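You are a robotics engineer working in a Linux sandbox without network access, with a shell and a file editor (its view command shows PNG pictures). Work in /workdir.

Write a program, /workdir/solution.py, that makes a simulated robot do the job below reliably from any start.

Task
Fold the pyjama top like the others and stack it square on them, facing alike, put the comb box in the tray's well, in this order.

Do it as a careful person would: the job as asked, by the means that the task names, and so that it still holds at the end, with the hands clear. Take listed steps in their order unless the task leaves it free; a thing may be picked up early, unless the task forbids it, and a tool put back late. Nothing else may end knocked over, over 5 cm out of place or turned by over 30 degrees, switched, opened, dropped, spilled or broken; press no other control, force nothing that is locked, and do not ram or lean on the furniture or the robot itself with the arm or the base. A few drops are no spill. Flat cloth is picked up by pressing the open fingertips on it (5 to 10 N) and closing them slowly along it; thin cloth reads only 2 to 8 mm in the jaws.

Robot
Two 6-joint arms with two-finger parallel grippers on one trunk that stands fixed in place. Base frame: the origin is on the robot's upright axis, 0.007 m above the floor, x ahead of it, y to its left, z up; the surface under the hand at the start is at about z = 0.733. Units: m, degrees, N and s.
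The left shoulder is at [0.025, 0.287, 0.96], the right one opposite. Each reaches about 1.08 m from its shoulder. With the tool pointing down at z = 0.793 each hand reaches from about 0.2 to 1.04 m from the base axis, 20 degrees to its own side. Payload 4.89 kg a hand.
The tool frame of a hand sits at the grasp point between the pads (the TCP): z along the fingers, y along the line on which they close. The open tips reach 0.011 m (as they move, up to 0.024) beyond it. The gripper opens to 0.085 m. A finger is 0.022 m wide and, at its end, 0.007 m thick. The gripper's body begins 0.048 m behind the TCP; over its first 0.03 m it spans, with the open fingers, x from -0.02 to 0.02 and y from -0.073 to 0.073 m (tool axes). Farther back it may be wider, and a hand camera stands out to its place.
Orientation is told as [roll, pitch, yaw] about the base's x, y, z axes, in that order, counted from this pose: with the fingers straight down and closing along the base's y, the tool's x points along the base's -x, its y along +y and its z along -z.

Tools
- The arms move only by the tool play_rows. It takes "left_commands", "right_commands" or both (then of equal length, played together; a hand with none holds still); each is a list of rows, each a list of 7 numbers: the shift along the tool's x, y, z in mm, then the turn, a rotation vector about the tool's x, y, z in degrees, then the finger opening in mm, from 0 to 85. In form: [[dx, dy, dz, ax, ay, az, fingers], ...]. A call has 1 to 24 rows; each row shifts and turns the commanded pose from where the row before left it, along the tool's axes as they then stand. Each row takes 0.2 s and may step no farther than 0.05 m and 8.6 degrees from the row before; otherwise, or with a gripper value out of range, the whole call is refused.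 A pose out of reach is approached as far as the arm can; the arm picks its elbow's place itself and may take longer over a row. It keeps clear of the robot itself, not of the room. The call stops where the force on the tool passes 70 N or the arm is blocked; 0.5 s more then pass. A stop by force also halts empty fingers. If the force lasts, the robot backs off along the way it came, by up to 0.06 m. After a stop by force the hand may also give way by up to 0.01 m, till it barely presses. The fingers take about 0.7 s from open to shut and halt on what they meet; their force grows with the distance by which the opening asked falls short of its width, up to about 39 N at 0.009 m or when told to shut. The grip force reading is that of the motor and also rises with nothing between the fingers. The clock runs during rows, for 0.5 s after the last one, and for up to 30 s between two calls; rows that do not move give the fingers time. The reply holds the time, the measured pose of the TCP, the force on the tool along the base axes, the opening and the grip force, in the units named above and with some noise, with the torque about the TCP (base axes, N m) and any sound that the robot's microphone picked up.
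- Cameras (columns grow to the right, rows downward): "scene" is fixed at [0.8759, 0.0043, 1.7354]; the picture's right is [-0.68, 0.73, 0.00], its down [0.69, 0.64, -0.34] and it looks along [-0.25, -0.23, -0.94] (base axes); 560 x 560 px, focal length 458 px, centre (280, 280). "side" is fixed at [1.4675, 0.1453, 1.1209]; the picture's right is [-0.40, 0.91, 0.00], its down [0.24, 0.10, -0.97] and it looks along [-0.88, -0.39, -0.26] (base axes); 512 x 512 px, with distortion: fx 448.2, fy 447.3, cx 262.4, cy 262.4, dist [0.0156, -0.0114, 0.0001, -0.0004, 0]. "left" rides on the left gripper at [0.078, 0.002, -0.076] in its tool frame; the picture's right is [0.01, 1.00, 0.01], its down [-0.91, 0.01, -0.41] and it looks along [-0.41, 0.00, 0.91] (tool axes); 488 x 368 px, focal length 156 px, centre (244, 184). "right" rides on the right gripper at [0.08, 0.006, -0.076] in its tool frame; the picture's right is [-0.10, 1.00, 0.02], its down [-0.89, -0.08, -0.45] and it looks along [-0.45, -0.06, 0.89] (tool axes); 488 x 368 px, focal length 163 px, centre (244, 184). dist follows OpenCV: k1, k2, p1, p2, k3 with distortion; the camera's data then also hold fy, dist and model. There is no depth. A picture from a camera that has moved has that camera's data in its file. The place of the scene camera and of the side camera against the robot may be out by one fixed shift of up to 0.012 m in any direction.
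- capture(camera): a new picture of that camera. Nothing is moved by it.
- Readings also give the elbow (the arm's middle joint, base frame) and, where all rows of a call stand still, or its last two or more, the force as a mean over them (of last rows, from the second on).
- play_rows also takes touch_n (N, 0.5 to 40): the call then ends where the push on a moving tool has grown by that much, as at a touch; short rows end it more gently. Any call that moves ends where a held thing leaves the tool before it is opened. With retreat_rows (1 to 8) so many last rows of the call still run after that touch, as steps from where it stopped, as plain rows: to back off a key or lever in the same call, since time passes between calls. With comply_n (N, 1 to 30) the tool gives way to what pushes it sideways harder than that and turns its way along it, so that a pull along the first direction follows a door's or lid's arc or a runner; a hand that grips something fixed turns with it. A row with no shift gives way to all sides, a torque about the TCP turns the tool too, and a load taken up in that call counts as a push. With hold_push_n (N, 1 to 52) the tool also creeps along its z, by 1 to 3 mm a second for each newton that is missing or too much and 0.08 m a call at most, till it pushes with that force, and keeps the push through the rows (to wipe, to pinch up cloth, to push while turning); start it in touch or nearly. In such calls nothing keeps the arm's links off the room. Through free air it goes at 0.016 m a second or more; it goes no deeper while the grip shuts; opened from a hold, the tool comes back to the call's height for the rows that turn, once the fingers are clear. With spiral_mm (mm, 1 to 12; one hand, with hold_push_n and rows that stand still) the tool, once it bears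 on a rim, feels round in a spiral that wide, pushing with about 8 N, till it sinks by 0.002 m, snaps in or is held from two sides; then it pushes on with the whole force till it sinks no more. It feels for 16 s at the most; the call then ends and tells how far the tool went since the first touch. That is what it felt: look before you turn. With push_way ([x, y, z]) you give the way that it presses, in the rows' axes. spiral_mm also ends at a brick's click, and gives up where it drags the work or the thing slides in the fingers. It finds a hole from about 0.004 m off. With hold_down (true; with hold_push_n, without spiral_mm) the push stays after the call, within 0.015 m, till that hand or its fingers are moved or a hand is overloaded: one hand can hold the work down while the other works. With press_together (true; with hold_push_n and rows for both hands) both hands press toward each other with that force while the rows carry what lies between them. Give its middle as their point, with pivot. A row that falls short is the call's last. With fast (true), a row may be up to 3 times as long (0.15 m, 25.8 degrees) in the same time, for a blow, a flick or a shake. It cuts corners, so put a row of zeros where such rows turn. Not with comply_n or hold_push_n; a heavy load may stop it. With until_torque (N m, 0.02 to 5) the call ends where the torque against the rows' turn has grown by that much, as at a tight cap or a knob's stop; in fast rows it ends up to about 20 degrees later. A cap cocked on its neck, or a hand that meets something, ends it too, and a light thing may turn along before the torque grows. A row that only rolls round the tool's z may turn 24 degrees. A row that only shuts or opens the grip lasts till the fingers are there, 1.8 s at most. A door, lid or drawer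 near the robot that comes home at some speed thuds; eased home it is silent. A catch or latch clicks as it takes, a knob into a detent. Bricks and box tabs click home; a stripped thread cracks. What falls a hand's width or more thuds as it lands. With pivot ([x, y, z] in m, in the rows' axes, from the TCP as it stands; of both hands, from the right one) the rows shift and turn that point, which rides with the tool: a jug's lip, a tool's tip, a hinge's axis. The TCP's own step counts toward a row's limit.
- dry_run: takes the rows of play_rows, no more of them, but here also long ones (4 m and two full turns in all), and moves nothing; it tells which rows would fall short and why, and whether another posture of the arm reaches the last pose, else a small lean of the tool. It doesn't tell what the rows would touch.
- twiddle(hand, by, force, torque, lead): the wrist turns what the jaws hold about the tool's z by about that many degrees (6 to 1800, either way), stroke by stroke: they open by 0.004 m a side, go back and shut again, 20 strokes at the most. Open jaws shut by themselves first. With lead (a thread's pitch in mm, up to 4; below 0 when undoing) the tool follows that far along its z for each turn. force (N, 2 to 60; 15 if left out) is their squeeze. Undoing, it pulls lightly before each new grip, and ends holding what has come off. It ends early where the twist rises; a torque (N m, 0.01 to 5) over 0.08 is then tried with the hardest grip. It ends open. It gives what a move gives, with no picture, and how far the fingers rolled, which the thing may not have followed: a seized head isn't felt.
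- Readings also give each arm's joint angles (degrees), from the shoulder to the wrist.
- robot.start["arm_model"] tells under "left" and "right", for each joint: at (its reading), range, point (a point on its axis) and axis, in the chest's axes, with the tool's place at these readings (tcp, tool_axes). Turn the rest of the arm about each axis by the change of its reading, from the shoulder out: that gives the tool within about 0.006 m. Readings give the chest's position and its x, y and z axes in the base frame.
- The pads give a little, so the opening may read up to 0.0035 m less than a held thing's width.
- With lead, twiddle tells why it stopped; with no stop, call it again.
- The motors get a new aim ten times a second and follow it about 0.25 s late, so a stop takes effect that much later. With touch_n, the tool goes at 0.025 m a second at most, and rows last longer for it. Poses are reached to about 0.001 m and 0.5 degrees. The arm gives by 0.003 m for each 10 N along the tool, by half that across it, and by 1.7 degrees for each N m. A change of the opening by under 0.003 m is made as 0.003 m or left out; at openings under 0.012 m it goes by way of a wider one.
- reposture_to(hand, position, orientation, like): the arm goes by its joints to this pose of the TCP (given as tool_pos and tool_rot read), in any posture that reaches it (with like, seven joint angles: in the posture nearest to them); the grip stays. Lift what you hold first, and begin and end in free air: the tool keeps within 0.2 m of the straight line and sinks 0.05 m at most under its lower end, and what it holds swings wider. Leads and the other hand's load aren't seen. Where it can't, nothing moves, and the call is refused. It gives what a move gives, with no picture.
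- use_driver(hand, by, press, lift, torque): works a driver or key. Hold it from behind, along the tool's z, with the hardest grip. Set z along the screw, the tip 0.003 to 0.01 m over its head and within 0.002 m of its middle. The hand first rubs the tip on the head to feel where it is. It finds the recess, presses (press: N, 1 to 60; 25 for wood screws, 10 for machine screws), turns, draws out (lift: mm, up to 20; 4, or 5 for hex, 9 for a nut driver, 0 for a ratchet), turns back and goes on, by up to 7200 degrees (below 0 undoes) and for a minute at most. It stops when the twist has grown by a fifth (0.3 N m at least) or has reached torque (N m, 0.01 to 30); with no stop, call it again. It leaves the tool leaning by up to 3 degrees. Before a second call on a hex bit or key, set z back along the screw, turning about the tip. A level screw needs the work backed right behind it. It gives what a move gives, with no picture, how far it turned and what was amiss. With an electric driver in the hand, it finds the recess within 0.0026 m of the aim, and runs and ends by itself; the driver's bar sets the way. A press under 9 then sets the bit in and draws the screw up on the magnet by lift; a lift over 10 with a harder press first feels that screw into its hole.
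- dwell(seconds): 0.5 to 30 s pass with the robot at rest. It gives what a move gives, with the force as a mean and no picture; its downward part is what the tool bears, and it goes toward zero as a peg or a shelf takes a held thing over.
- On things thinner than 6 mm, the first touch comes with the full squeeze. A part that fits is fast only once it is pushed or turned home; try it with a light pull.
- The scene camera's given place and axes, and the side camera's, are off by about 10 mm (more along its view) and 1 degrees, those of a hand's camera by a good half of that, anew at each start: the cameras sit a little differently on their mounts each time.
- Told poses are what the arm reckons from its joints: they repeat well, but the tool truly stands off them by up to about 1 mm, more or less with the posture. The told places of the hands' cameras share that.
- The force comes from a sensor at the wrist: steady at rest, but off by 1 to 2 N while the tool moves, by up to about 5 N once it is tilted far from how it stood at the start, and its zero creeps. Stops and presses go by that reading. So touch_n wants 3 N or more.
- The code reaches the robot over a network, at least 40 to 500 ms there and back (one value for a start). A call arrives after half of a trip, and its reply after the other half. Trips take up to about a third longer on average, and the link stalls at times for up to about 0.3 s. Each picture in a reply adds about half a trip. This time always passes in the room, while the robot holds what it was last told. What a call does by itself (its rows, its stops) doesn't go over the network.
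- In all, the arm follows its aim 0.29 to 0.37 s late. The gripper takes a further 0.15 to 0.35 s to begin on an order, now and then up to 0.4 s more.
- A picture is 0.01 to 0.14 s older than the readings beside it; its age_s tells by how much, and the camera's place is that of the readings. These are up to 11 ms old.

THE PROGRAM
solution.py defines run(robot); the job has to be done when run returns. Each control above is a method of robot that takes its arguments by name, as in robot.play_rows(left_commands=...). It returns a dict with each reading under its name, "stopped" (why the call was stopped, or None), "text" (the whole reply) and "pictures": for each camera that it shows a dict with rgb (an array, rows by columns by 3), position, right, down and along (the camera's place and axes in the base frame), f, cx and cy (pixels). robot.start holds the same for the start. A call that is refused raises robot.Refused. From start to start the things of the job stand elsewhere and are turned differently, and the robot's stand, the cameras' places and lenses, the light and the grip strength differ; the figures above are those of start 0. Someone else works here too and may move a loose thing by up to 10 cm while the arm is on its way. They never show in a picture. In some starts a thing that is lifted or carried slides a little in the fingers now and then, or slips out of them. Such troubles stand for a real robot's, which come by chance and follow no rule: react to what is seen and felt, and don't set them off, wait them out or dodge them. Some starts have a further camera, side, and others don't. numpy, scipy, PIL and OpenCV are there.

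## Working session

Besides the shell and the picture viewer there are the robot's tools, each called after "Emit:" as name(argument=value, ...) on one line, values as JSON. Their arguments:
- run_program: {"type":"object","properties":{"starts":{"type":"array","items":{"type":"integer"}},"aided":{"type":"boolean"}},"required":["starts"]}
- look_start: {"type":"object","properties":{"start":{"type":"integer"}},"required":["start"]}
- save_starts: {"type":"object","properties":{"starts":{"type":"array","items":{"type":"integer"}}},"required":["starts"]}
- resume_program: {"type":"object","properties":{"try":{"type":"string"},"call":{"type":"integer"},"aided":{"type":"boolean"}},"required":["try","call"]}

Start 0 reads:
clock: 0.0
left_tool_pos: [0.5384, 0.1543, 1.0749]
left_tool_rot: [-0.1, 0.0, 0.0]
left_contact_force: [0.0, 0.0, 0.0]
left_ft_torque: [0.0, 0.0, 0.0]
left_grip_width: 0.0853
left_grip_force: 0.2
left_joint angles: [14.8, 6.0, 0.0, 93.7, 99.7, 89.9, 14.8]
left_elbow: [0.1011, 0.402, 1.3829]
right_tool_pos: [0.5634, -0.4138, 1.0755]
right_tool_rot: [0.0, 0.0, 0.0]
right_contact_force: [0.0, 0.0, 0.0]
right_ft_torque: [0.0, 0.0, 0.0]
right_grip_width: 0.0853
right_grip_force: 0.1
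right_joint angles: [-14.8, -0.1, 0.0, 100.0, 99.9, 90.0, -14.8]
right_elbow: [0.0611, -0.413, 1.3851]
chest position: [0.0, -0.0001, 0.96]
chest axes: [[1.0, 0.0001, 0.0], [-0.0001, 1.0, 0.0], [0.0, 0.0, 1.0]]
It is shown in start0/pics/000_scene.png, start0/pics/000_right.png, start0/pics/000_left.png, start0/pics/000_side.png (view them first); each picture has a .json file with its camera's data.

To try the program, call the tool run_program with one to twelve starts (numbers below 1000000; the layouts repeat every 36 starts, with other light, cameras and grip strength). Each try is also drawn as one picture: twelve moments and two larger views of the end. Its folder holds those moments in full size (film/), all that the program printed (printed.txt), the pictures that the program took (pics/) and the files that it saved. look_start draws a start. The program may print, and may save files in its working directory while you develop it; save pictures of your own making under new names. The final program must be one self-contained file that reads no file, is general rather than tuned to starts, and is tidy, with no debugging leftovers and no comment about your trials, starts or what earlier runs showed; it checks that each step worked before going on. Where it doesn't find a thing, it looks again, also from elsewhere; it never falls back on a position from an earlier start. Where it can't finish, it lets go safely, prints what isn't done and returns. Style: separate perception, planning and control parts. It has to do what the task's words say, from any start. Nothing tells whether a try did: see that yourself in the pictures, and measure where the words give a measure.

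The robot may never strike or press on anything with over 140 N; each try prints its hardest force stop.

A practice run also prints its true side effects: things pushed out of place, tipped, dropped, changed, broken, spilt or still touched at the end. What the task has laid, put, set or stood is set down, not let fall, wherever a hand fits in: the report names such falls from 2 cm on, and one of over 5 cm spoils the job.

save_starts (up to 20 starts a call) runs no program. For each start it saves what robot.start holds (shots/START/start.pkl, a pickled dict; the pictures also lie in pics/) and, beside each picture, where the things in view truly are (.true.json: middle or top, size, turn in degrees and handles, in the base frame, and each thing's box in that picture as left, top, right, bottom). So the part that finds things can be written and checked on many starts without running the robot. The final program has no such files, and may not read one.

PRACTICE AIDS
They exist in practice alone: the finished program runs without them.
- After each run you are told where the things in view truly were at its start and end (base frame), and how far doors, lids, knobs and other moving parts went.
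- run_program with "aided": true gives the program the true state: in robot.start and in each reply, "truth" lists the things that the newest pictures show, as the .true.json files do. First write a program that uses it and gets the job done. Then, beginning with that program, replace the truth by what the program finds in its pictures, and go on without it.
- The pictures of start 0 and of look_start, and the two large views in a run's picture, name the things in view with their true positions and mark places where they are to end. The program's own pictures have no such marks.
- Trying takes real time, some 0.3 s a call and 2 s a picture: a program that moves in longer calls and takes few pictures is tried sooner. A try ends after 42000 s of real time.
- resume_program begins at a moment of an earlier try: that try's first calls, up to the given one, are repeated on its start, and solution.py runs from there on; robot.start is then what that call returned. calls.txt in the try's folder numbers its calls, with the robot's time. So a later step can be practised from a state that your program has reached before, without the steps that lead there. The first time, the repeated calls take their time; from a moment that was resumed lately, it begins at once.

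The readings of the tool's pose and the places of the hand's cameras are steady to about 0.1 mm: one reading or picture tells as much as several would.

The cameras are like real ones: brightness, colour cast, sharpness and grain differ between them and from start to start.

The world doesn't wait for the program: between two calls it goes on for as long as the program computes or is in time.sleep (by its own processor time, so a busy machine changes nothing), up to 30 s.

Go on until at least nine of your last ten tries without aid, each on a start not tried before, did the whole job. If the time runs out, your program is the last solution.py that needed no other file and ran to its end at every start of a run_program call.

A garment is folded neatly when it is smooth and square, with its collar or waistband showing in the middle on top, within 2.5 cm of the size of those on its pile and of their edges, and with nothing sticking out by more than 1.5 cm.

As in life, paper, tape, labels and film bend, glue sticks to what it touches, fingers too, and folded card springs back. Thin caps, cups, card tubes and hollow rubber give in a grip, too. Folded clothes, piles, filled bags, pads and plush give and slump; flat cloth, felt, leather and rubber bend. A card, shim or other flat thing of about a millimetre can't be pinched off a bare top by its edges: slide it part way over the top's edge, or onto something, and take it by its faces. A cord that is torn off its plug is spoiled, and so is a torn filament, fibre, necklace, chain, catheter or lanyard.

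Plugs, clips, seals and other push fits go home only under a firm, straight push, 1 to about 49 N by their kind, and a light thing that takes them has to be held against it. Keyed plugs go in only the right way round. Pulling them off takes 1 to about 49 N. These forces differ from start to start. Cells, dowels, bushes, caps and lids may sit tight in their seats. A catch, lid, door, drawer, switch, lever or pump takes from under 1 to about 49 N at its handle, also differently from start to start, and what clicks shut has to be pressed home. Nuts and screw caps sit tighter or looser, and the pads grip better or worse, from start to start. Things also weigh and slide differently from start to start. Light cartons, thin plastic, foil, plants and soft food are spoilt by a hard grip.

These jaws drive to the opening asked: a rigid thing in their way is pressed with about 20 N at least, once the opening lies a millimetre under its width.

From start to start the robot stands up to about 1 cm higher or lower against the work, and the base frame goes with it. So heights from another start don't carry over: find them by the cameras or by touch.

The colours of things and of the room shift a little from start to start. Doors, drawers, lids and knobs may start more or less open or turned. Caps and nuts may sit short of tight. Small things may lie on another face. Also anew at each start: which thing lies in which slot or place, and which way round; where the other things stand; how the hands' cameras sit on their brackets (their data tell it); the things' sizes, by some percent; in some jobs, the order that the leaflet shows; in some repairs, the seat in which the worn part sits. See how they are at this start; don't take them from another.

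```bash
cd /workdir && ls -laR . | head -50 && cat start0/pics/*.json; nproc; free -g; python3 -V
```

```text
.:
total 16
drwxr-xr-x  4 agent agent 4096 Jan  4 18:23 .
drwxr-xr-x 22 root  root  4096 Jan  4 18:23 ..
drwxr-xr-x  2 agent agent 4096 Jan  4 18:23 pics
drwxr-xr-x  3 agent agent 4096 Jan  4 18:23 start0

./pics:
total 8
drwxr-xr-x 2 agent agent 4096 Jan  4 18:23 .
drwxr-xr-x 4 agent agent 4096 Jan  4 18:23 ..

./start0:
total 12
drwxr-xr-x 3 agent agent 4096 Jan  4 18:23 .
drwxr-xr-x 4 agent agent 4096 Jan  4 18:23 ..
drwxr-xr-x 2 agent agent 4096 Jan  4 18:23 pics

./start0/pics:
total 1328
drwxr-xr-x 2 agent agent   4096 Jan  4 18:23 .
drwxr-xr-x 3 agent agent   4096 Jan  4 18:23 ..
-rw-r--r-- 1 agent agent    199 Jan  1  1970 000_left.json
-rw-r--r-- 1 agent agent 215488 Jan  1  1970 000_left.png
-rw-r--r-- 1 agent agent    200 Jan  1  1970 000_right.json
-rw-r--r-- 1 agent agent 264546 Jan  1  1970 000_right.png
-rw-r--r-- 1 agent agent    198 Jan  1  1970 000_scene.json
-rw-r--r-- 1 agent agent 477421 Jan  1  1970 000_scene.png
-rw-r--r-- 1 agent agent    277 Jan  1  1970 000_side.json
-rw-r--r-- 1 agent agent 370331 Jan  1  1970 000_side.png
{"position": [0.4615, 0.1564, 1.1507], "right": [-0.0115, 0.9999, -0.0073], "down": [0.9141, 0.0134, 0.4053], "along": [0.4054, -0.0019, -0.9141], "f": 156.5, "cx": 244.0, "cy": 184.0, "age_s": 0.02}{"position": [0.4827, -0.4075, 1.1513], "right": [0.0961, 0.9953, -0.0135], "down": [0.8884, -0.0796, 0.4521], "along": [0.449, -0.0554, -0.8918], "f": 163.3, "cx": 244.0, "cy": 184.0, "age_s": 0.049}{"position": [0.8759, 0.0043, 1.7354], "right": [-0.6839, 0.7295, 0.0], "down": [0.6856, 0.6427, -0.3419], "along": [-0.2494, -0.2339, -0.9397], "f": 458.4, "cx": 280.0, "cy": 280.0, "age_s": 0.032}{"position": [1.4675, 0.1453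, 1.1209], "right": [-0.4042, 0.9147, 0.0], "down": [0.2359, 0.1043, -0.9662], "along": [-0.8837, -0.3905, -0.2579], "f": 448.2, "cx": 262.4, "cy": 262.4, "fy": 447.3, "dist": [0.0156, -0.0114, 0.0001, -0.0004, 0], "model": "radial", "age_s": 0.048}2
               total        used        free      shared  buff/cache   available
Mem:               3           0           3           0           0           3
Swap:              0           0           0
Python 3.13.15
```

View /workdir/start0/pics/000_scene.png

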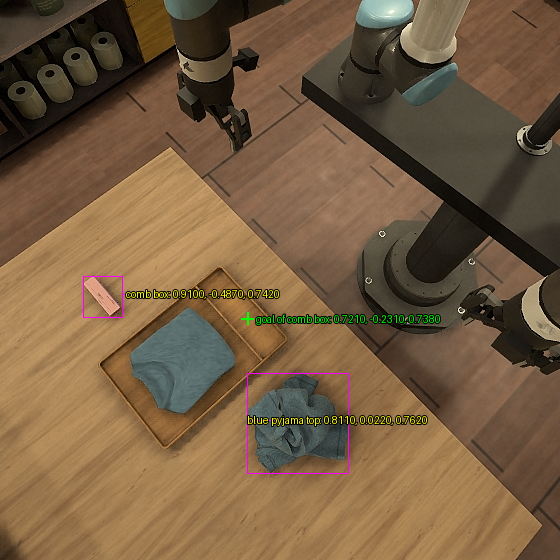

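View /workdir/start0/pics/000_right.png

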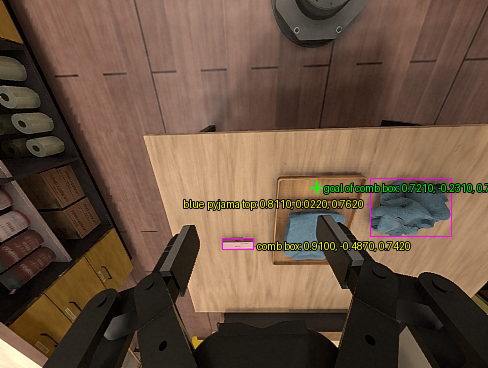

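View /workdir/start0/pics/000_left.png

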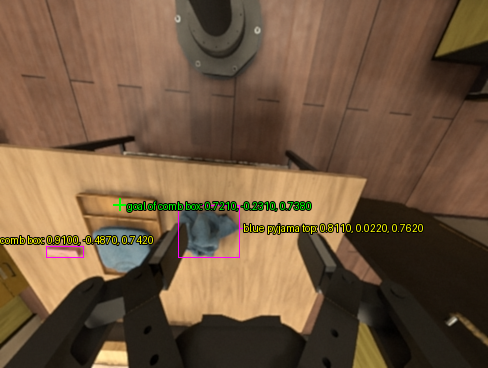

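View /workdir/start0/pics/000_side.png

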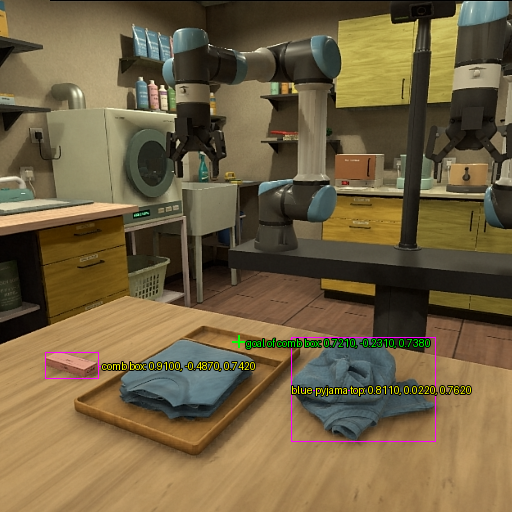

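Emit:
save_starts(starts=[0,1,2,3,4,5,6,7,8,9,10,11,12,13,14,15,16,17,18,19])

```text
shots/0: start.pkl, pics/000_scene.true.json, pics/000_right.true.json, pics/000_left.true.json, pics/000_side.true.json
shots/1: start.pkl, pics/000_scene.true.json, pics/000_right.true.json, pics/000_left.true.json, pics/000_side.true.json
shots/2: start.pkl, pics/000_scene.true.json, pics/000_right.true.json, pics/000_left.true.json, pics/000_side.true.json
shots/3: start.pkl, pics/000_scene.true.json, pics/000_right.true.json, pics/000_left.true.json, pics/000_side.true.json
shots/4: start.pkl, pics/000_scene.true.json, pics/000_right.true.json, pics/000_left.true.json, pics/000_side.true.json
shots/5: start.pkl, pics/000_scene.true.json, pics/000_right.true.json, pics/000_left.true.json, pics/000_side.true.json
shots/6: start.pkl, pics/000_scene.true.json, pics/000_right.true.json, pics/000_left.true.json, pics/000_side.true.json
shots/7: start.pkl, pics/000_scene.true.json, pics/000_right.true.json, pics/000_left.true.json, pics/000_side.true.json
shots/8: start.pkl, pics/000_scene.true.json, pics/000_right.true.json, pics/000_left.true.json, pics/000_side.true.json
shots/9: start.pkl, pics/000_scene.true.json, pics/000_right.true.json, pics/000_left.true.json, pics/000_side.true.json
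shots/10: start.pkl, pics/000_scene.true.json, pics/000_right.true.json, pics/000_left.true.json, pics/000_side.true.json
shots/11: start.pkl, pics/000_scene.true.json, pics/000_right.true.json, pics/000_left.true.json, pics/000_side.true.json
shots/12: start.pkl, pics/000_scene.true.json, pics/000_right.true.json, pics/000_left.true.json, pics/000_side.true.json
shots/13: start.pkl, pics/000_scene.true.json, pics/000_right.true.json, pics/000_left.true.json, pics/000_side.true.json
shots/14: start.pkl, pics/000_scene.true.json, pics/000_right.true.json, pics/000_left.true.json, pics/000_side.true.json
shots/15: start.pkl, pics/000_scene.true.json, pics/000_right.true.json, pics/000_left.true.json, pics/000_side.true.json
shots/16: start.pkl, pics/000_scene.true.json, pics/000_right.true.json, pics/000_left.true.json, pics/000_side.true.json
shots/17: start.pkl, pics/000_scene.true.json, pics/000_right.true.json, pics/000_left.true.json, pics/000_side.true.json
shots/18: start.pkl, pics/000_scene.true.json, pics/000_right.true.json, pics/000_left.true.json, pics/000_side.true.json
shots/19: start.pkl, pics/000_scene.true.json, pics/000_right.true.json, pics/000_left.true.json, pics/000_side.true.json
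```

Emit:
save_starts(starts=[20,21,22,23,24,25,26,27,28,29,30,31,32,33,34,35])

```text
shots/20: start.pkl, pics/000_scene.true.json, pics/000_right.true.json, pics/000_left.true.json, pics/000_side.true.json
shots/21: start.pkl, pics/000_scene.true.json, pics/000_right.true.json, pics/000_left.true.json, pics/000_side.true.json
shots/22: start.pkl, pics/000_scene.true.json, pics/000_right.true.json, pics/000_left.true.json, pics/000_side.true.json
shots/23: start.pkl, pics/000_scene.true.json, pics/000_right.true.json, pics/000_left.true.json, pics/000_side.true.json
shots/24: start.pkl, pics/000_scene.true.json, pics/000_right.true.json, pics/000_left.true.json, pics/000_side.true.json
shots/25: start.pkl, pics/000_scene.true.json, pics/000_right.true.json, pics/000_left.true.json, pics/000_side.true.json
shots/26: start.pkl, pics/000_scene.true.json, pics/000_right.true.json, pics/000_left.true.json, pics/000_side.true.json
shots/27: start.pkl, pics/000_scene.true.json, pics/000_right.true.json, pics/000_left.true.json, pics/000_side.true.json
shots/28: start.pkl, pics/000_scene.true.json, pics/000_right.true.json, pics/000_left.true.json, pics/000_side.true.json
shots/29: start.pkl, pics/000_scene.true.json, pics/000_right.true.json, pics/000_left.true.json, pics/000_side.true.json
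shots/30: start.pkl, pics/000_scene.true.json, pics/000_right.true.json, pics/000_left.true.json, pics/000_side.true.json
shots/31: start.pkl, pics/000_scene.true.json, pics/000_right.true.json, pics/000_left.true.json, pics/000_side.true.json
shots/32: start.pkl, pics/000_scene.true.json, pics/000_right.true.json, pics/000_left.true.json, pics/000_side.true.json
shots/33: start.pkl, pics/000_scene.true.json, pics/000_right.true.json, pics/000_left.true.json, pics/000_side.true.json
shots/34: start.pkl, pics/000_scene.true.json, pics/000_right.true.json, pics/000_left.true.json, pics/000_side.true.json
shots/35: start.pkl, pics/000_scene.true.json, pics/000_right.true.json, pics/000_left.true.json, pics/000_side.true.json
```

```bash
cd /workdir && ls -R shots/0 && for f in shots/0/pics/*.true.json; do echo $f; cat $f; echo; done; python3 -c "
import pickle
d=pickle.load(open('shots/0/start.pkl','rb'))
for k,v in d.items():
    if k!='pictures': print(k,':',v)
for k,v in d['pictures'].items(): print(k,{a:(b if a!='rgb' else b.shape) for a,b in v.items()})
"; pip list 2>/dev/null; which gcc g++ cc clang
```

```text
shots/0:
pics
start.pkl

shots/0/pics:
000_left.json
000_left.png
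000_left.true.json
000_right.json
000_right.png
000_right.true.json
000_scene.json
000_scene.png
000_scene.true.json
000_side.json
000_side.png
000_side.true.json
shots/0/pics/000_left.true.json
{"time_s": 0.0, "things": [{"name": "blue pyjama top", "centre": [0.811, 0.022, 0.762], "corners": [[0.797, 0.143, 0.743], [0.714, -0.001, 0.736], [0.86, -0.068, 0.757], [0.919, 0.049, 0.735]], "top_z": 0.827, "own_corners": [[0.714, -0.001, 0.736], [0.818, -0.013, 0.735], [0.806, -0.059, 0.772], [0.797, 0.125, 0.734]], "lies_open": 0.23, "neck": [0.919, 0.048, 0.744], "box": [178, 205, 239, 257]}, {"name": "comb box", "centre": [0.91, -0.487, 0.742], "size": [0.104, 0.03, 0.017], "yaw": -94.0, "tilt": 0, "foot_top_z": [0.733, 0.75], "box": [46, 246, 83, 257]}, {"name": "tray's well", "top": [0.721, -0.231, 0.738], "size": [0.225, 0.066], "yaw": -95.0}]}
shots/0/pics/000_right.true.json
{"time_s": 0.0, "things": [{"name": "blue pyjama top", "centre": [0.811, 0.022, 0.762], "corners": [[0.797, 0.143, 0.743], [0.714, -0.001, 0.736], [0.86, -0.068, 0.757], [0.919, 0.049, 0.735]], "top_z": 0.827, "own_corners": [[0.714, -0.001, 0.736], [0.818, -0.013, 0.735], [0.806, -0.059, 0.772], [0.797, 0.125, 0.734]], "lies_open": 0.23, "neck": [0.919, 0.048, 0.744], "box": [370, 178, 451, 236]}, {"name": "comb box", "centre": [0.91, -0.487, 0.742], "size": [0.104, 0.03, 0.017], "yaw": -94.0, "tilt": 0, "foot_top_z": [0.733, 0.75], "box": [222, 238, 253, 249]}, {"name": "tray's well", "top": [0.721, -0.231, 0.738], "size": [0.225, 0.066], "yaw": -95.0}]}
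shots/0/pics/000_scene.true.json
{"time_s": 0.0, "things": [{"name": "blue pyjama top", "centre": [0.811, 0.022, 0.762], "corners": [[0.797, 0.143, 0.743], [0.714, -0.001, 0.736], [0.86, -0.068, 0.757], [0.919, 0.049, 0.735]], "top_z": 0.827, "own_corners": [[0.714, -0.001, 0.736], [0.818, -0.013, 0.735], [0.806, -0.059, 0.772], [0.797, 0.125, 0.734]], "lies_open": 0.23, "neck": [0.919, 0.048, 0.744], "box": [247, 373, 348, 473]}, {"name": "comb box", "centre": [0.91, -0.487, 0.742], "size": [0.104, 0.03, 0.017], "yaw": -94.0, "tilt": 0, "foot_top_z": [0.733, 0.75], "box": [83, 276, 122, 317]}, {"name": "tray's well", "top": [0.721, -0.231, 0.738], "size": [0.225, 0.066], "yaw": -95.0}]}
shots/0/pics/000_side.true.json
{"time_s": 0.0, "things": [{"name": "blue pyjama top", "centre": [0.811, 0.022, 0.762], "corners": [[0.797, 0.143, 0.743], [0.714, -0.001, 0.736], [0.86, -0.068, 0.757], [0.919, 0.049, 0.735]], "top_z": 0.827, "own_corners": [[0.714, -0.001, 0.736], [0.818, -0.013, 0.735], [0.806, -0.059, 0.772], [0.797, 0.125, 0.734]], "lies_open": 0.23, "neck": [0.919, 0.048, 0.744], "box": [291, 337, 435, 441]}, {"name": "comb box", "centre": [0.91, -0.487, 0.742], "size": [0.104, 0.03, 0.017], "yaw": -94.0, "tilt": 0, "foot_top_z": [0.733, 0.75], "box": [45, 352, 98, 378]}, {"name": "tray's well", "top": [0.721, -0.231, 0.738], "size": [0.225, 0.066], "yaw": -95.0}]}
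stopped : None
text : clock: 0.0
left_tool_pos: [0.5384, 0.1543, 1.0749]
left_tool_rot: [-0.1, 0.0, 0.0]
left_contact_force: [0.0, 0.0, 0.0]
left_ft_torque: [0.0, 0.0, 0.0]
left_grip_width: 0.0853
left_grip_force: 0.2
left_joint angles: [14.8, 6.0, 0.0, 93.7, 99.7, 89.9, 14.8]
left_elbow: [0.1011, 0.402, 1.3829]
right_tool_pos: [0.5634, -0.4138, 1.0755]
right_tool_rot: [0.0, 0.0, 0.0]
right_contact_force: [0.0, 0.0, 0.0]
right_ft_torque: [0.0, 0.0, 0.0]
right_grip_width: 0.0853
right_grip_force: 0.1
right_joint angles: [-14.8, -0.1, 0.0, 100.0, 99.9, 90.0, -14.8]
right_elbow: [0.0611, -0.413, 1.3851]
chest position: [0.0, -0.0001, 0.96]
chest axes: [[1.0, 0.0001, 0.0], [-0.0001, 1.0, 0.0], [0.0, 0.0, 1.0]]
clock : 0.0
left_tool_pos : [0.5384, 0.1543, 1.0749]
left_tool_rot : [-0.1, 0.0, 0.0]
left_contact_force : [0.0, 0.0, 0.0]
left_ft_torque : [0.0, 0.0, 0.0]
left_grip_width : 0.0853
left_grip_force : 0.2
left_joint angles : [14.8, 6.0, 0.0, 93.7, 99.7, 89.9, 14.8]
left_elbow : [0.1011, 0.402, 1.3829]
right_tool_pos : [0.5634, -0.4138, 1.0755]
right_tool_rot : [0.0, 0.0, 0.0]
right_contact_force : [0.0, 0.0, 0.0]
right_ft_torque : [0.0, 0.0, 0.0]
right_grip_width : 0.0853
right_grip_force : 0.1
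right_joint angles : [-14.8, -0.1, 0.0, 100.0, 99.9, 90.0, -14.8]
right_elbow : [0.0611, -0.413, 1.3851]
chest position : [0.0, -0.0001, 0.96]
chest axes : [[1.0, 0.0001, 0.0], [-0.0001, 1.0, 0.0], [0.0, 0.0, 1.0]]
arm_model : {'left': {'at': [14.83, 5.96, 0.0, 93.67, 99.67, 89.92, 14.83], 'range': [[-170.0, 170.0], [-95.0, 112.0], [0.0, 0.0], [2.0, 164.0], [-66.0, 273.0], [-170.0, 170.0], [-175.0, 175.0]], 'point': [[0.06, 0.42, 0.0], [0.0247, 0.2866, 0.0], [0.0247, 0.2866, 0.0], [0.1009, 0.4019, 0.4227], [0.4745, 0.303, 0.3571], [0.4419, 0.1802, 0.3571], [0.5386, 0.1545, 0.2572]], 'axis': [[0.0, 0.0, -1.0], [0.256, 0.9667, 0.0], [0.0, 0.0, 0.0], [0.256, 0.9667, 0.0], [-0.256, -0.9667, 0.0], [0.9667, -0.256, 0.0006], [-0.0002, 0.0014, 1.0]], 'slides': [False, False, False, False, False, False, False], 'tcp': [0.5387, 0.1543, 0.1151], 'tool_axes': [[-1.0, 0.0001, -0.0002], [0.0001, 1.0, -0.0014], [0.0002, -0.0014, -1.0]]}, 'right': {'at': [-14.78, -0.14, 0.0, 100.03, 99.91, 89.98, -14.77], 'range': [[-170.0, 170.0], [-95.0, 112.0], [0.0, 0.0], [2.0, 164.0], [-66.0, 273.0], [-170.0, 170.0], [-175.0, 175.0]], 'point': [[0.06, -0.42, 0.0], [0.0952, -0.2866, 0.0], [0.0952, -0.2866, 0.0], [0.0608, -0.413, 0.425], [0.4342, -0.5115, 0.3577], [0.4666, -0.3887, 0.3577], [0.5633, -0.4141, 0.2577]], 'axis': [[0.0, 0.0, 1.0], [0.2551, 0.9669, 0.0], [0.0, 0.0, 0.0], [0.2551, 0.9669, 0.0], [-0.2551, -0.9669, 0.0], [-0.9669, 0.2551, -0.0003], [0.0003, 0.0003, -1.0]], 'slides': [False, False, False, False, False, False, False], 'tcp': [0.5633, -0.4141, 0.1156], 'tool_axes': [[-1.0, 0.0002, -0.0003], [0.0002, 1.0, 0.0003], [0.0003, 0.0003, -1.0]]}}
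scene {'position': array([0.8759, 0.0043, 1.7354]), 'right': array([-0.6839,  0.7295,  0.    ]), 'down': array([ 0.6856,  0.6427, -0.3419]), 'along': array([-0.2494, -0.2339, -0.9397]), 'f': 458.4, 'cx': 280.0, 'cy': 280.0, 'age_s': 0.032, 'rgb': (560, 560, 3)}
right {'position': array([ 0.4827, -0.4075,  1.1513]), 'right': array([ 0.0961,  0.9953, -0.0135]), 'down': array([ 0.8884, -0.0796,  0.4521]), 'along': array([ 0.449 , -0.0554, -0.8918]), 'f': 163.3, 'cx': 244.0, 'cy': 184.0, 'age_s': 0.049, 'rgb': (368, 488, 3)}
left {'position': array([0.4615, 0.1564, 1.1507]), 'right': array([-0.0115,  0.9999, -0.0073]), 'down': array([0.9141, 0.0134, 0.4053]), 'along': array([ 0.4054, -0.0019, -0.9141]), 'f': 156.5, 'cx': 244.0, 'cy': 184.0, 'age_s': 0.02, 'rgb': (368, 488, 3)}
side {'position': array([1.4675, 0.1453, 1.1209]), 'right': array([-0.4042,  0.9147,  0.    ]), 'down': array([ 0.2359,  0.1043, -0.9662]), 'along': array([-0.8837, -0.3905, -0.2579]), 'f': 448.2, 'cx': 262.4, 'cy': 262.4, 'fy': 447.3, 'dist': array([ 0.0156, -0.0114,  0.0001, -0.0004,  0.    ]), 'model': 'radial', 'age_s': 0.048, 'rgb': (512, 512, 3)}which: no gcc in (/usr/local/sbin:/usr/local/bin:/usr/sbin:/usr/bin:/sbin:/bin)
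which: no g++ in (/usr/local/sbin:/usr/local/bin:/usr/sbin:/usr/bin:/sbin:/bin)
which: no cc in (/usr/local/sbin:/usr/local/bin:/usr/sbin:/usr/bin:/sbin:/bin)
which: no clang in (/usr/local/sbin:/usr/local/bin:/usr/sbin:/usr/bin:/sbin:/bin)
```

```bash
cd /workdir && mkdir -p tools view && python3 -c "
import numpy, scipy, cv2, PIL; print(numpy.__version__, scipy.__version__, cv2.__version__, PIL.__version__)
import pkgutil; print(sorted(m.name for m in pkgutil.iter_modules() if 'site-packages' in str(m.module_finder)))
"; cat > tools/mont.py <<'E'
import sys, cv2, numpy as np
def mont(ims, cols, size=None, labels=None):
    out=[]
    for i,im in enumerate(ims):
        if isinstance(im,str): im=cv2.imread(im)
        if size: im=cv2.resize(im,size,interpolation=cv2.INTER_AREA if im.shape[1]>size[0] else cv2.INTER_CUBIC)
        im=im.copy()
        if labels: 
            cv2.putText(im,str(labels[i]),(4,16),0,0.5,(0,0,0),3);cv2.putText(im,str(labels[i]),(4,16),0,0.5,(0,255,255),1)
        out.append(im)
    while len(out)%cols: out.append(np.zeros_like(out[0]))
    return np.vstack([np.hstack(out[i:i+cols]) for i in range(0,len(out),cols)])
E
python3 - <<'E'
import sys; sys.path.insert(0,'tools')
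from mont import *
import json,pickle
for k in range(3):
    r=range(12*k,12*k+12)
    cv2.imwrite(f'view/sc{k}.png',mont([f'shots/{i}/pics/000_scene.png' for i in r],4,(460,460),list(r)))
for i in range(36):
    t={}
    for c in ['scene','left','right','side']:
        try:
            for x in json.load(open(f'shots/{i}/pics/000_{c}.true.json'))['things']: t[x['name']]=x
        except Exception as e: print(e)
    d=pickle.load(open(f'shots/{i}/start.pkl','rb'))
    print(i, d['left_tool_pos'], d['right_tool_pos'], d['pictures']['scene']['position'], list(d['pictures']))
    for n,x in t.items(): print('    ',n,{k:v for k,v in x.items() if k in('centre','top','size','yaw','lies_open','top_z','tilt')})
E
```

```text
2.3.5 1.16.1 4.12.0 12.3.0
['OpenGL', 'PIL', 'absl', 'etils', 'fsspec', 'glfw', 'importlib_resources', 'mujoco', 'numpy', 'scipy', 'typing_extensions', 'zipp']
0 [0.5384, 0.1543, 1.0749] [0.5634, -0.4138, 1.0755] [0.8759 0.0043 1.7354] ['scene', 'right', 'left', 'side']
     blue pyjama top {'centre': [0.811, 0.022, 0.762], 'top_z': 0.827, 'lies_open': 0.23}
     comb box {'centre': [0.91, -0.487, 0.742], 'size': [0.104, 0.03, 0.017], 'yaw': -94.0, 'tilt': 0}
     tray's well {'top': [0.721, -0.231, 0.738], 'size': [0.225, 0.066], 'yaw': -95.0}
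1 [0.5596, 0.0242, 1.0184] [0.6387, -0.4523, 1.0053] [ 0.7499 -0.0685  1.7306] ['scene', 'right', 'left', 'side']
     blue pyjama top {'centre': [0.809, -0.012, 0.765], 'top_z': 0.847, 'lies_open': 0.23}
     comb box {'centre': [0.834, -0.574, 0.74], 'size': [0.115, 0.034, 0.017], 'yaw': -104.0, 'tilt': 0}
     tray's well {'top': [0.699, -0.316, 0.736], 'size': [0.221, 0.064], 'yaw': -92.0}
     folded pyjama top {'centre': [0.863, -0.323, 0.746], 'top_z': 0.755}
     bamboo tray {'centre': [0.828, -0.321, 0.741], 'size': [0.235, 0.335, 0.021], 'yaw': -92.0, 'tilt': 0}
2 [0.6365, 0.2326, 1.0952] [0.5836, -0.2938, 1.0067] [ 1.0009 -0.0895  1.7141] ['scene', 'right', 'left', 'side']
     blue pyjama top {'centre': [0.793, 0.105, 0.762], 'top_z': 0.838, 'lies_open': 0.23}
     comb box {'centre': [0.867, -0.437, 0.74], 'size': [0.107, 0.031, 0.019], 'yaw': -111.0, 'tilt': 0}
     tray's well {'top': [0.828, -0.105, 0.735], 'size': [0.206, 0.065], 'yaw': -132.0}
     bamboo tray {'centre': [0.926, -0.193, 0.74], 'size': [0.219, 0.341, 0.02], 'yaw': -132.0, 'tilt': 0}
     folded pyjama top {'centre': [0.951, -0.213, 0.764], 'top_z': 0.775}
3 [0.5496, 0.1103, 1.0642] [0.5787, -0.4428, 1.072] [ 0.8478 -0.3386  1.7276] ['scene', 'right', 'left', 'side']
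     blue pyjama top {'centre': [0.872, 0.066, 0.774], 'top_z': 0.856, 'lies_open': 0.23}
     comb box {'centre': [0.857, -0.499, 0.749], 'size': [0.103, 0.03, 0.019], 'yaw': -85.0, 'tilt': 0}
     tray's well {'top': [0.767, -0.202, 0.745], 'size': [0.227, 0.067], 'yaw': -118.0}
4 [0.5339, 0.171, 1.0425] [0.5003, -0.2528, 1.1048] [ 0.9609 -0.2256  1.7478] ['scene', 'right', 'left', 'side']
     blue pyjama top {'centre': [0.822, 0.118, 0.769], 'top_z': 0.857, 'lies_open': 0.22}
     comb box {'centre': [0.902, -0.494, 0.747], 'size': [0.111, 0.032, 0.018], 'yaw': -72.0, 'tilt': 0}
     tray's well {'top': [0.749, -0.255, 0.743], 'size': [0.218, 0.067], 'yaw': -78.0}
5 [0.5592, -0.0401, 1.018] [0.5271, -0.5007, 1.0549] [ 0.4183 -0.1433  1.7062] ['scene', 'right', 'left', 'side']
     blue pyjama top {'centre': [0.751, -0.108, 0.767], 'top_z': 0.823, 'lies_open': 0.21}
     comb box {'centre': [0.729, -0.665, 0.751], 'size': [0.114, 0.033, 0.019], 'yaw': -112.0, 'tilt': 0}
     tray's well {'top': [0.647, -0.368, 0.747], 'size': [0.233, 0.065], 'yaw': -102.0}
     bamboo tray {'centre': [0.776, -0.397, 0.752], 'size': [0.248, 0.342, 0.02], 'yaw': -102.0, 'tilt': 0}
     folded pyjama top {'centre': [0.811, -0.405, 0.756], 'top_z': 0.766}
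6 [0.5374, 0.1589, 1.1007] [0.6708, -0.32, 1.0332] [ 0.9772 -0.2917  1.7325] ['scene', 'right', 'left', 'side']
     blue pyjama top {'centre': [0.788, 0.1, 0.764], 'top_z': 0.85, 'lies_open': 0.24}
     comb box {'centre': [0.967, -0.425, 0.741], 'size': [0.102, 0.03, 0.017], 'yaw': -78.0, 'tilt': 0}
     tray's well {'top': [0.766, -0.176, 0.737], 'size': [0.227, 0.068], 'yaw': -78.0}
     bamboo tray {'centre': [0.901, -0.149, 0.742], 'size': [0.242, 0.356, 0.02], 'yaw': -78.0, 'tilt': 0}
     folded pyjama top {'centre': [0.937, -0.142, 0.747], 'top_z': 0.757}
7 [0.6722, 0.1992, 1.012] [0.4853, -0.3885, 1.0782] [ 0.6055 -0.1793  1.8046] ['scene', 'right', 'left', 'side']
     blue pyjama top {'centre': [0.814, 0.097, 0.764], 'top_z': 0.847, 'lies_open': 0.23}
     comb box {'centre': [0.895, -0.512, 0.739], 'size': [0.114, 0.033, 0.017], 'yaw': -88.0, 'tilt': 0}
     tray's well {'top': [0.705, -0.257, 0.735], 'size': [0.214, 0.066], 'yaw': -87.0}
8 [0.5495, 0.1118, 1.0245] [0.5233, -0.3154, 1.0954] [ 0.745  -0.1457  1.7914] ['scene', 'right', 'left', 'side']
     blue pyjama top {'centre': [0.772, 0.084, 0.778], 'top_z': 0.864, 'lies_open': 0.22}
     comb box {'centre': [0.903, -0.519, 0.755], 'size': [0.102, 0.03, 0.018], 'yaw': -81.0, 'tilt': 0}
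     tray's well {'top': [0.716, -0.184, 0.752], 'size': [0.203, 0.063], 'yaw': -86.0}
9 [0.5356, 0.1657, 1.0544] [0.6086, -0.359, 1.0767] [ 0.9272 -0.4227  1.727 ] ['scene', 'right', 'left', 'side']
     blue pyjama top {'centre': [0.808, 0.076, 0.755], 'top_z': 0.826, 'lies_open': 0.23}
     comb box {'centre': [0.883, -0.524, 0.739], 'size': [0.113, 0.033, 0.017], 'yaw': -102.0, 'tilt': 0}
     tray's well {'top': [0.76, -0.216, 0.735], 'size': [0.23, 0.063], 'yaw': -109.0}
     folded pyjama top {'centre': [0.91, -0.265, 0.764], 'top_z': 0.774}
     bamboo tray {'centre': [0.88, -0.257, 0.74], 'size': [0.244, 0.33, 0.02], 'yaw': -109.0, 'tilt': 0}
10 [0.5447, 0.132, 1.0507] [0.5456, -0.2727, 1.1075] [ 0.6145 -0.4836  1.709 ] ['scene', 'right', 'left', 'side']
     blue pyjama top {'centre': [0.729, 0.127, 0.771], 'top_z': 0.854, 'lies_open': 0.25}
     comb box {'centre': [0.869, -0.454, 0.752], 'size': [0.105, 0.031, 0.018], 'yaw': -114.0, 'tilt': 0}
     tray's well {'top': [0.699, -0.277, 0.747], 'size': [0.209, 0.063], 'yaw': -82.0}
11 [0.4734, 0.0291, 1.1143] [0.5491, -0.4881, 1.1022] [ 0.8118 -0.6189  1.7227] ['scene', 'right', 'left', 'side']
     blue pyjama top {'centre': [0.774, -0.117, 0.774], 'top_z': 0.85, 'lies_open': 0.21}
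     comb box {'centre': [0.717, -0.652, 0.754], 'size': [0.112, 0.032, 0.017], 'yaw': -77.0, 'tilt': 0}
     tray's well {'top': [0.712, -0.378, 0.75], 'size': [0.232, 0.062], 'yaw': -108.0}
12 [0.4963, 0.2605, 1.0924] [0.389, -0.6168, 1.0335] [ 0.9352 -0.2762  1.8436] ['scene', 'right', 'left', 'side']
     blue pyjama top {'centre': [0.782, 0.211, 0.769], 'top_z': 0.852, 'lies_open': 0.23}
     comb box {'centre': [0.953, -0.32, 0.744], 'size': [0.118, 0.034, 0.017], 'yaw': -65.0, 'tilt': 0}
     tray's well {'top': [0.732, -0.125, 0.74], 'size': [0.219, 0.067], 'yaw': -75.0}
13 [0.6624, 0.1918, 1.0576] [0.6396, -0.3418, 1.015] [ 0.9257 -0.0955  1.7616] ['scene', 'right', 'left', 'side']
     blue pyjama top {'centre': [0.804, 0.183, 0.775], 'top_z': 0.846, 'lies_open': 0.2}
     comb box {'centre': [0.977, -0.392, 0.753], 'size': [0.107, 0.031, 0.017], 'yaw': -58.0, 'tilt': 0}
     tray's well {'top': [0.811, -0.104, 0.75], 'size': [0.224, 0.067], 'yaw': -88.0}
14 [0.5537, 0.0858, 1.0982] [0.5801, -0.3541, 1.0988] [ 0.9778 -0.1919  1.7184] ['scene', 'right', 'left', 'side']
     blue pyjama top {'centre': [0.798, 0.062, 0.772], 'top_z': 0.85, 'lies_open': 0.22}
     comb box {'centre': [0.97, -0.439, 0.753], 'size': [0.106, 0.031, 0.017], 'yaw': -120.0, 'tilt': 0}
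     tray's well {'top': [0.772, -0.195, 0.749], 'size': [0.214, 0.064], 'yaw': -82.0}
15 [0.5586, 0.0518, 1.0453] [0.5577, -0.4952, 1.0913] [ 0.9275 -0.3008  1.7087] ['scene', 'right', 'left', 'side']
     blue pyjama top {'centre': [0.806, -0.095, 0.765], 'top_z': 0.848, 'lies_open': 0.23}
     comb box {'centre': [0.74, -0.629, 0.741], 'size': [0.109, 0.032, 0.019], 'yaw': -105.0, 'tilt': 0}
     tray's well {'top': [0.646, -0.371, 0.737], 'size': [0.225, 0.066], 'yaw': -101.0}
     folded pyjama top {'centre': [0.812, -0.404, 0.746], 'top_z': 0.756}
     bamboo tray {'centre': [0.777, -0.397, 0.742], 'size': [0.24, 0.347, 0.021], 'yaw': -101.0, 'tilt': 0}
16 [0.4727, -0.0378, 1.1015] [0.6042, -0.5281, 1.048] [ 0.8722 -0.6586  2.0406] ['scene', 'right', 'left', 'side']
     blue pyjama top {'centre': [0.757, -0.078, 0.765], 'top_z': 0.829, 'lies_open': 0.24}
     comb box {'centre': [0.74, -0.654, 0.748], 'size': [0.105, 0.03, 0.019], 'yaw': -108.0, 'tilt': 0}
     tray's well {'top': [0.643, -0.375, 0.743], 'size': [0.213, 0.065], 'yaw': -104.0}
     folded pyjama top {'centre': [0.803, -0.416, 0.753], 'top_z': 0.763}
     bamboo tray {'centre': [0.77, -0.407, 0.748], 'size': [0.227, 0.337, 0.02], 'yaw': -104.0, 'tilt': 0}
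17 [0.5297, 0.1826, 1.0727] [0.6644, -0.3209, 1.0834] [0.9921 0.0924 1.7275] ['scene', 'right', 'left', 'side']
     blue pyjama top {'centre': [0.839, 0.135, 0.759], 'top_z': 0.814, 'lies_open': 0.22}
     comb box {'centre': [0.98, -0.469, 0.74], 'size': [0.111, 0.032, 0.019], 'yaw': -103.0, 'tilt': 0}
     tray's well {'top': [0.801, -0.212, 0.735], 'size': [0.22, 0.065], 'yaw': -85.0}
18 [0.5462, 0.1275, 1.0248] [0.622, -0.391, 1.0893] [ 0.8849 -0.1161  1.7436] ['scene', 'right', 'left', 'side']
     blue pyjama top {'centre': [0.788, 0.165, 0.769], 'top_z': 0.852, 'lies_open': 0.23}
     comb box {'centre': [0.885, -0.408, 0.745], 'size': [0.113, 0.033, 0.019], 'yaw': -98.0, 'tilt': 0}
     tray's well {'top': [0.704, -0.172, 0.74], 'size': [0.219, 0.065], 'yaw': -94.0}
19 [0.5564, 0.0692, 1.0337] [0.4623, -0.4221, 1.1175] [ 0.6558 -0.5238  1.7676] ['scene', 'right', 'left', 'side']
     blue pyjama top {'centre': [0.804, -0.036, 0.778], 'top_z': 0.861, 'lies_open': 0.23}
     comb box {'centre': [0.833, -0.632, 0.754], 'size': [0.112, 0.032, 0.019], 'yaw': -129.0, 'tilt': 0}
     tray's well {'top': [0.638, -0.315, 0.749], 'size': [0.216, 0.066], 'yaw': -107.0}
20 [0.6402, 0.2716, 1.024] [0.5345, -0.2754, 1.039] [1.0533 0.0181 1.7243] ['scene', 'right', 'left', 'side']
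     blue pyjama top {'centre': [0.78, 0.193, 0.778], 'top_z': 0.861, 'lies_open': 0.23}
     comb box {'centre': [0.962, -0.351, 0.754], 'size': [0.119, 0.035, 0.019], 'yaw': -65.0, 'tilt': 0}
     tray's well {'top': [0.755, -0.061, 0.749], 'size': [0.214, 0.063], 'yaw': -86.0}
21 [0.5404, 0.15, 1.0522] [0.6317, -0.4277, 1.0007] [0.996  0.0067 1.6781] ['scene', 'right', 'left', 'side']
     blue pyjama top {'centre': [0.838, 0.066, 0.765], 'top_z': 0.815, 'lies_open': 0.25}
     comb box {'centre': [0.898, -0.448, 0.753], 'size': [0.11, 0.032, 0.018], 'yaw': -113.0, 'tilt': 0}
     tray's well {'top': [0.742, -0.162, 0.749], 'size': [0.208, 0.068], 'yaw': -84.0}
     bamboo tray {'centre': [0.878, -0.148, 0.754], 'size': [0.222, 0.355, 0.021], 'yaw': -84.0, 'tilt': 0}
22 [0.5561, 0.0717, 1.0522] [0.3807, -0.6751, 1.0699] [ 0.8326 -0.4122  1.8524] ['scene', 'right', 'left', 'side']
     blue pyjama top {'centre': [0.876, 0.088, 0.781], 'top_z': 0.863, 'lies_open': 0.23}
     comb box {'centre': [0.847, -0.541, 0.756], 'size': [0.115, 0.033, 0.019], 'yaw': -68.0, 'tilt': 0}
     tray's well {'top': [0.778, -0.259, 0.752], 'size': [0.205, 0.062], 'yaw': -98.0}
23 [0.6644, 0.2828, 1.0905] [0.5268, -0.2868, 1.098] [ 0.9777 -0.0542  2.1209] ['scene', 'right', 'left', 'side']
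     blue pyjama top {'centre': [0.834, 0.151, 0.764], 'top_z': 0.842, 'lies_open': 0.22}
     comb box {'centre': [0.968, -0.37, 0.742], 'size': [0.102, 0.03, 0.017], 'yaw': -72.0, 'tilt': 0}
     tray's well {'top': [0.832, -0.204, 0.739], 'size': [0.204, 0.068], 'yaw': -59.0}
24 [0.4747, -0.0036, 1.1003] [0.5905, -0.5034, 1.0151] [ 0.7393 -0.2103  1.7394] ['scene', 'right', 'left', 'side']
     blue pyjama top {'centre': [0.802, -0.101, 0.769], 'top_z': 0.851, 'lies_open': 0.23}
     comb box {'centre': [0.76, -0.633, 0.744], 'size': [0.115, 0.034, 0.019], 'yaw': -75.0, 'tilt': 0}
     tray's well {'top': [0.622, -0.367, 0.74], 'size': [0.213, 0.069], 'yaw': -105.0}
     folded pyjama top {'centre': [0.792, -0.414, 0.75], 'top_z': 0.759}
     bamboo tray {'centre': [0.756, -0.403, 0.745], 'size': [0.227, 0.361, 0.021], 'yaw': -105.0, 'tilt': 0}
25 [0.5234, 0.2005, 1.0779] [0.5648, -0.3244, 1.0869] [ 0.9967 -0.1979  1.7447] ['scene', 'right', 'left', 'side']
     blue pyjama top {'centre': [0.877, 0.122, 0.766], 'top_z': 0.849, 'lies_open': 0.23}
     comb box {'centre': [0.947, -0.436, 0.742], 'size': [0.116, 0.034, 0.019], 'yaw': -106.0, 'tilt': 0}
     tray's well {'top': [0.747, -0.198, 0.737], 'size': [0.226, 0.071], 'yaw': -90.0}
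26 [0.5451, 0.1305, 1.0287] [0.5723, -0.2522, 1.083] [ 0.9993 -0.101   1.7239] ['scene', 'right', 'left', 'side']
     blue pyjama top {'centre': [0.822, 0.159, 0.765], 'top_z': 0.843, 'lies_open': 0.21}
     comb box {'centre': [0.945, -0.412, 0.743], 'size': [0.118, 0.034, 0.017], 'yaw': -100.0, 'tilt': 0}
     tray's well {'top': [0.762, -0.16, 0.74], 'size': [0.223, 0.068], 'yaw': -66.0}
27 [0.5383, 0.1561, 1.035] [0.386, -0.6467, 1.028] [ 0.8987 -0.3299  1.8232] ['scene', 'right', 'left', 'side']
     blue pyjama top {'centre': [0.817, 0.108, 0.772], 'top_z': 0.823, 'lies_open': 0.29}
     comb box {'centre': [0.882, -0.48, 0.759], 'size': [0.105, 0.03, 0.019], 'yaw': -119.0, 'tilt': 0}
     tray's well {'top': [0.802, -0.073, 0.755], 'size': [0.202, 0.064], 'yaw': -137.0}
28 [0.6865, 0.3892, 1.0769] [0.5252, -0.1958, 1.0953] [0.5981 0.024  1.7657] ['scene', 'right', 'left', 'side']
     blue pyjama top {'centre': [0.762, 0.269, 0.764], 'top_z': 0.841, 'lies_open': 0.2}
     comb box {'centre': [0.94, -0.233, 0.743], 'size': [0.118, 0.034, 0.018], 'yaw': -43.0, 'tilt': 0}
     tray's well {'top': [0.786, -0.002, 0.739], 'size': [0.212, 0.068], 'yaw': -91.0}
29 [0.5284, 0.1877, 1.024] [0.6358, -0.3098, 1.0119] [ 0.794  -0.1995  1.7809] ['scene', 'right', 'left', 'side']
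     blue pyjama top {'centre': [0.753, 0.184, 0.761], 'top_z': 0.818, 'lies_open': 0.22}
     comb box {'centre': [0.903, -0.425, 0.747], 'size': [0.112, 0.033, 0.019], 'yaw': -82.0, 'tilt': 0}
     tray's well {'top': [0.689, -0.089, 0.743], 'size': [0.206, 0.065], 'yaw': -103.0}
     folded pyjama top {'centre': [0.85, -0.129, 0.752], 'top_z': 0.762}
     bamboo tray {'centre': [0.816, -0.12, 0.748], 'size': [0.22, 0.34, 0.02], 'yaw': -103.0, 'tilt': 0}
30 [0.5706, 0.2008, 1.0493] [0.3809, -0.6371, 1.0994] [ 0.7217 -0.2371  1.8909] ['scene', 'right', 'left', 'side']
     blue pyjama top {'centre': [0.821, 0.164, 0.766], 'top_z': 0.848, 'lies_open': 0.23}
     comb box {'centre': [0.95, -0.429, 0.746], 'size': [0.104, 0.03, 0.018], 'yaw': -66.0, 'tilt': 0}
     tray's well {'top': [0.748, -0.141, 0.742], 'size': [0.207, 0.063], 'yaw': -93.0}
31 [0.569, 0.2459, 1.0443] [0.5324, -0.1748, 1.0842] [0.8501 0.2044 1.7448] ['scene', 'right', 'left', 'side']
     blue pyjama top {'centre': [0.749, 0.293, 0.77], 'top_z': 0.852, 'lies_open': 0.23}
     comb box {'centre': [0.963, -0.288, 0.744], 'size': [0.116, 0.034, 0.017], 'yaw': -75.0, 'tilt': 0}
     tray's well {'top': [0.717, -0.004, 0.741], 'size': [0.224, 0.068], 'yaw': -87.0}
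32 [0.499, 0.2558, 1.1124] [0.5942, -0.1935, 1.0513] [1.0514 0.0125 1.7018] ['scene', 'right', 'left', 'side']
     blue pyjama top {'centre': [0.783, 0.217, 0.775], 'top_z': 0.858, 'lies_open': 0.23}
     comb box {'centre': [0.949, -0.282, 0.751], 'size': [0.114, 0.033, 0.018], 'yaw': -96.0, 'tilt': 0}
     tray's well {'top': [0.743, -0.034, 0.747], 'size': [0.201, 0.069], 'yaw': -101.0}
     bamboo tray {'centre': [0.879, -0.061, 0.752], 'size': [0.214, 0.36, 0.02], 'yaw': -101.0, 'tilt': 0}
     folded pyjama top {'centre': [0.913, -0.065, 0.776], 'top_z': 0.786}
33 [0.6024, 0.2056, 1.0592] [0.3685, -0.6552, 1.0041] [ 0.917  -0.2592  1.8249] ['scene', 'right', 'left', 'side']
     blue pyjama top {'centre': [0.792, 0.119, 0.773], 'top_z': 0.855, 'lies_open': 0.23}
     comb box {'centre': [0.88, -0.446, 0.749], 'size': [0.105, 0.031, 0.019], 'yaw': -117.0, 'tilt': 0}
     tray's well {'top': [0.715, -0.195, 0.744], 'size': [0.231, 0.066], 'yaw': -83.0}
34 [0.6351, 0.2797, 1.0704] [0.6067, -0.3125, 1.0141] [0.9258 0.0718 1.758 ] ['scene', 'right', 'left', 'side']
     blue pyjama top {'centre': [0.774, 0.277, 0.769], 'top_z': 0.835, 'lies_open': 0.23}
     comb box {'centre': [0.971, -0.324, 0.755], 'size': [0.105, 0.03, 0.019], 'yaw': -63.0, 'tilt': 0}
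     tray's well {'top': [0.773, -0.162, 0.75], 'size': [0.233, 0.07], 'yaw': -68.0}
     bamboo tray {'centre': [0.903, -0.109, 0.755], 'size': [0.248, 0.364, 0.019], 'yaw': -68.0, 'tilt': 0}
35 [0.6767, 0.284, 1.0655] [0.5945, -0.3113, 1.0234] [ 0.3775 -0.0937  1.7352] ['scene', 'right', 'left', 'side']
     blue pyjama top {'centre': [0.725, 0.212, 0.77], 'top_z': 0.84, 'lies_open': 0.21}
     comb box {'centre': [0.956, -0.338, 0.753], 'size': [0.117, 0.034, 0.019], 'yaw': -96.0, 'tilt': 0}
     tray's well {'top': [0.696, -0.094, 0.749], 'size': [0.22, 0.069], 'yaw': -82.0}
     bamboo tray {'centre': [0.834, -0.076, 0.754], 'size': [0.234, 0.36, 0.02], 'yaw': -82.0, 'tilt': 0}
     folded pyjama top {'centre': [0.868, -0.069, 0.778], 'top_z': 0.788}
```

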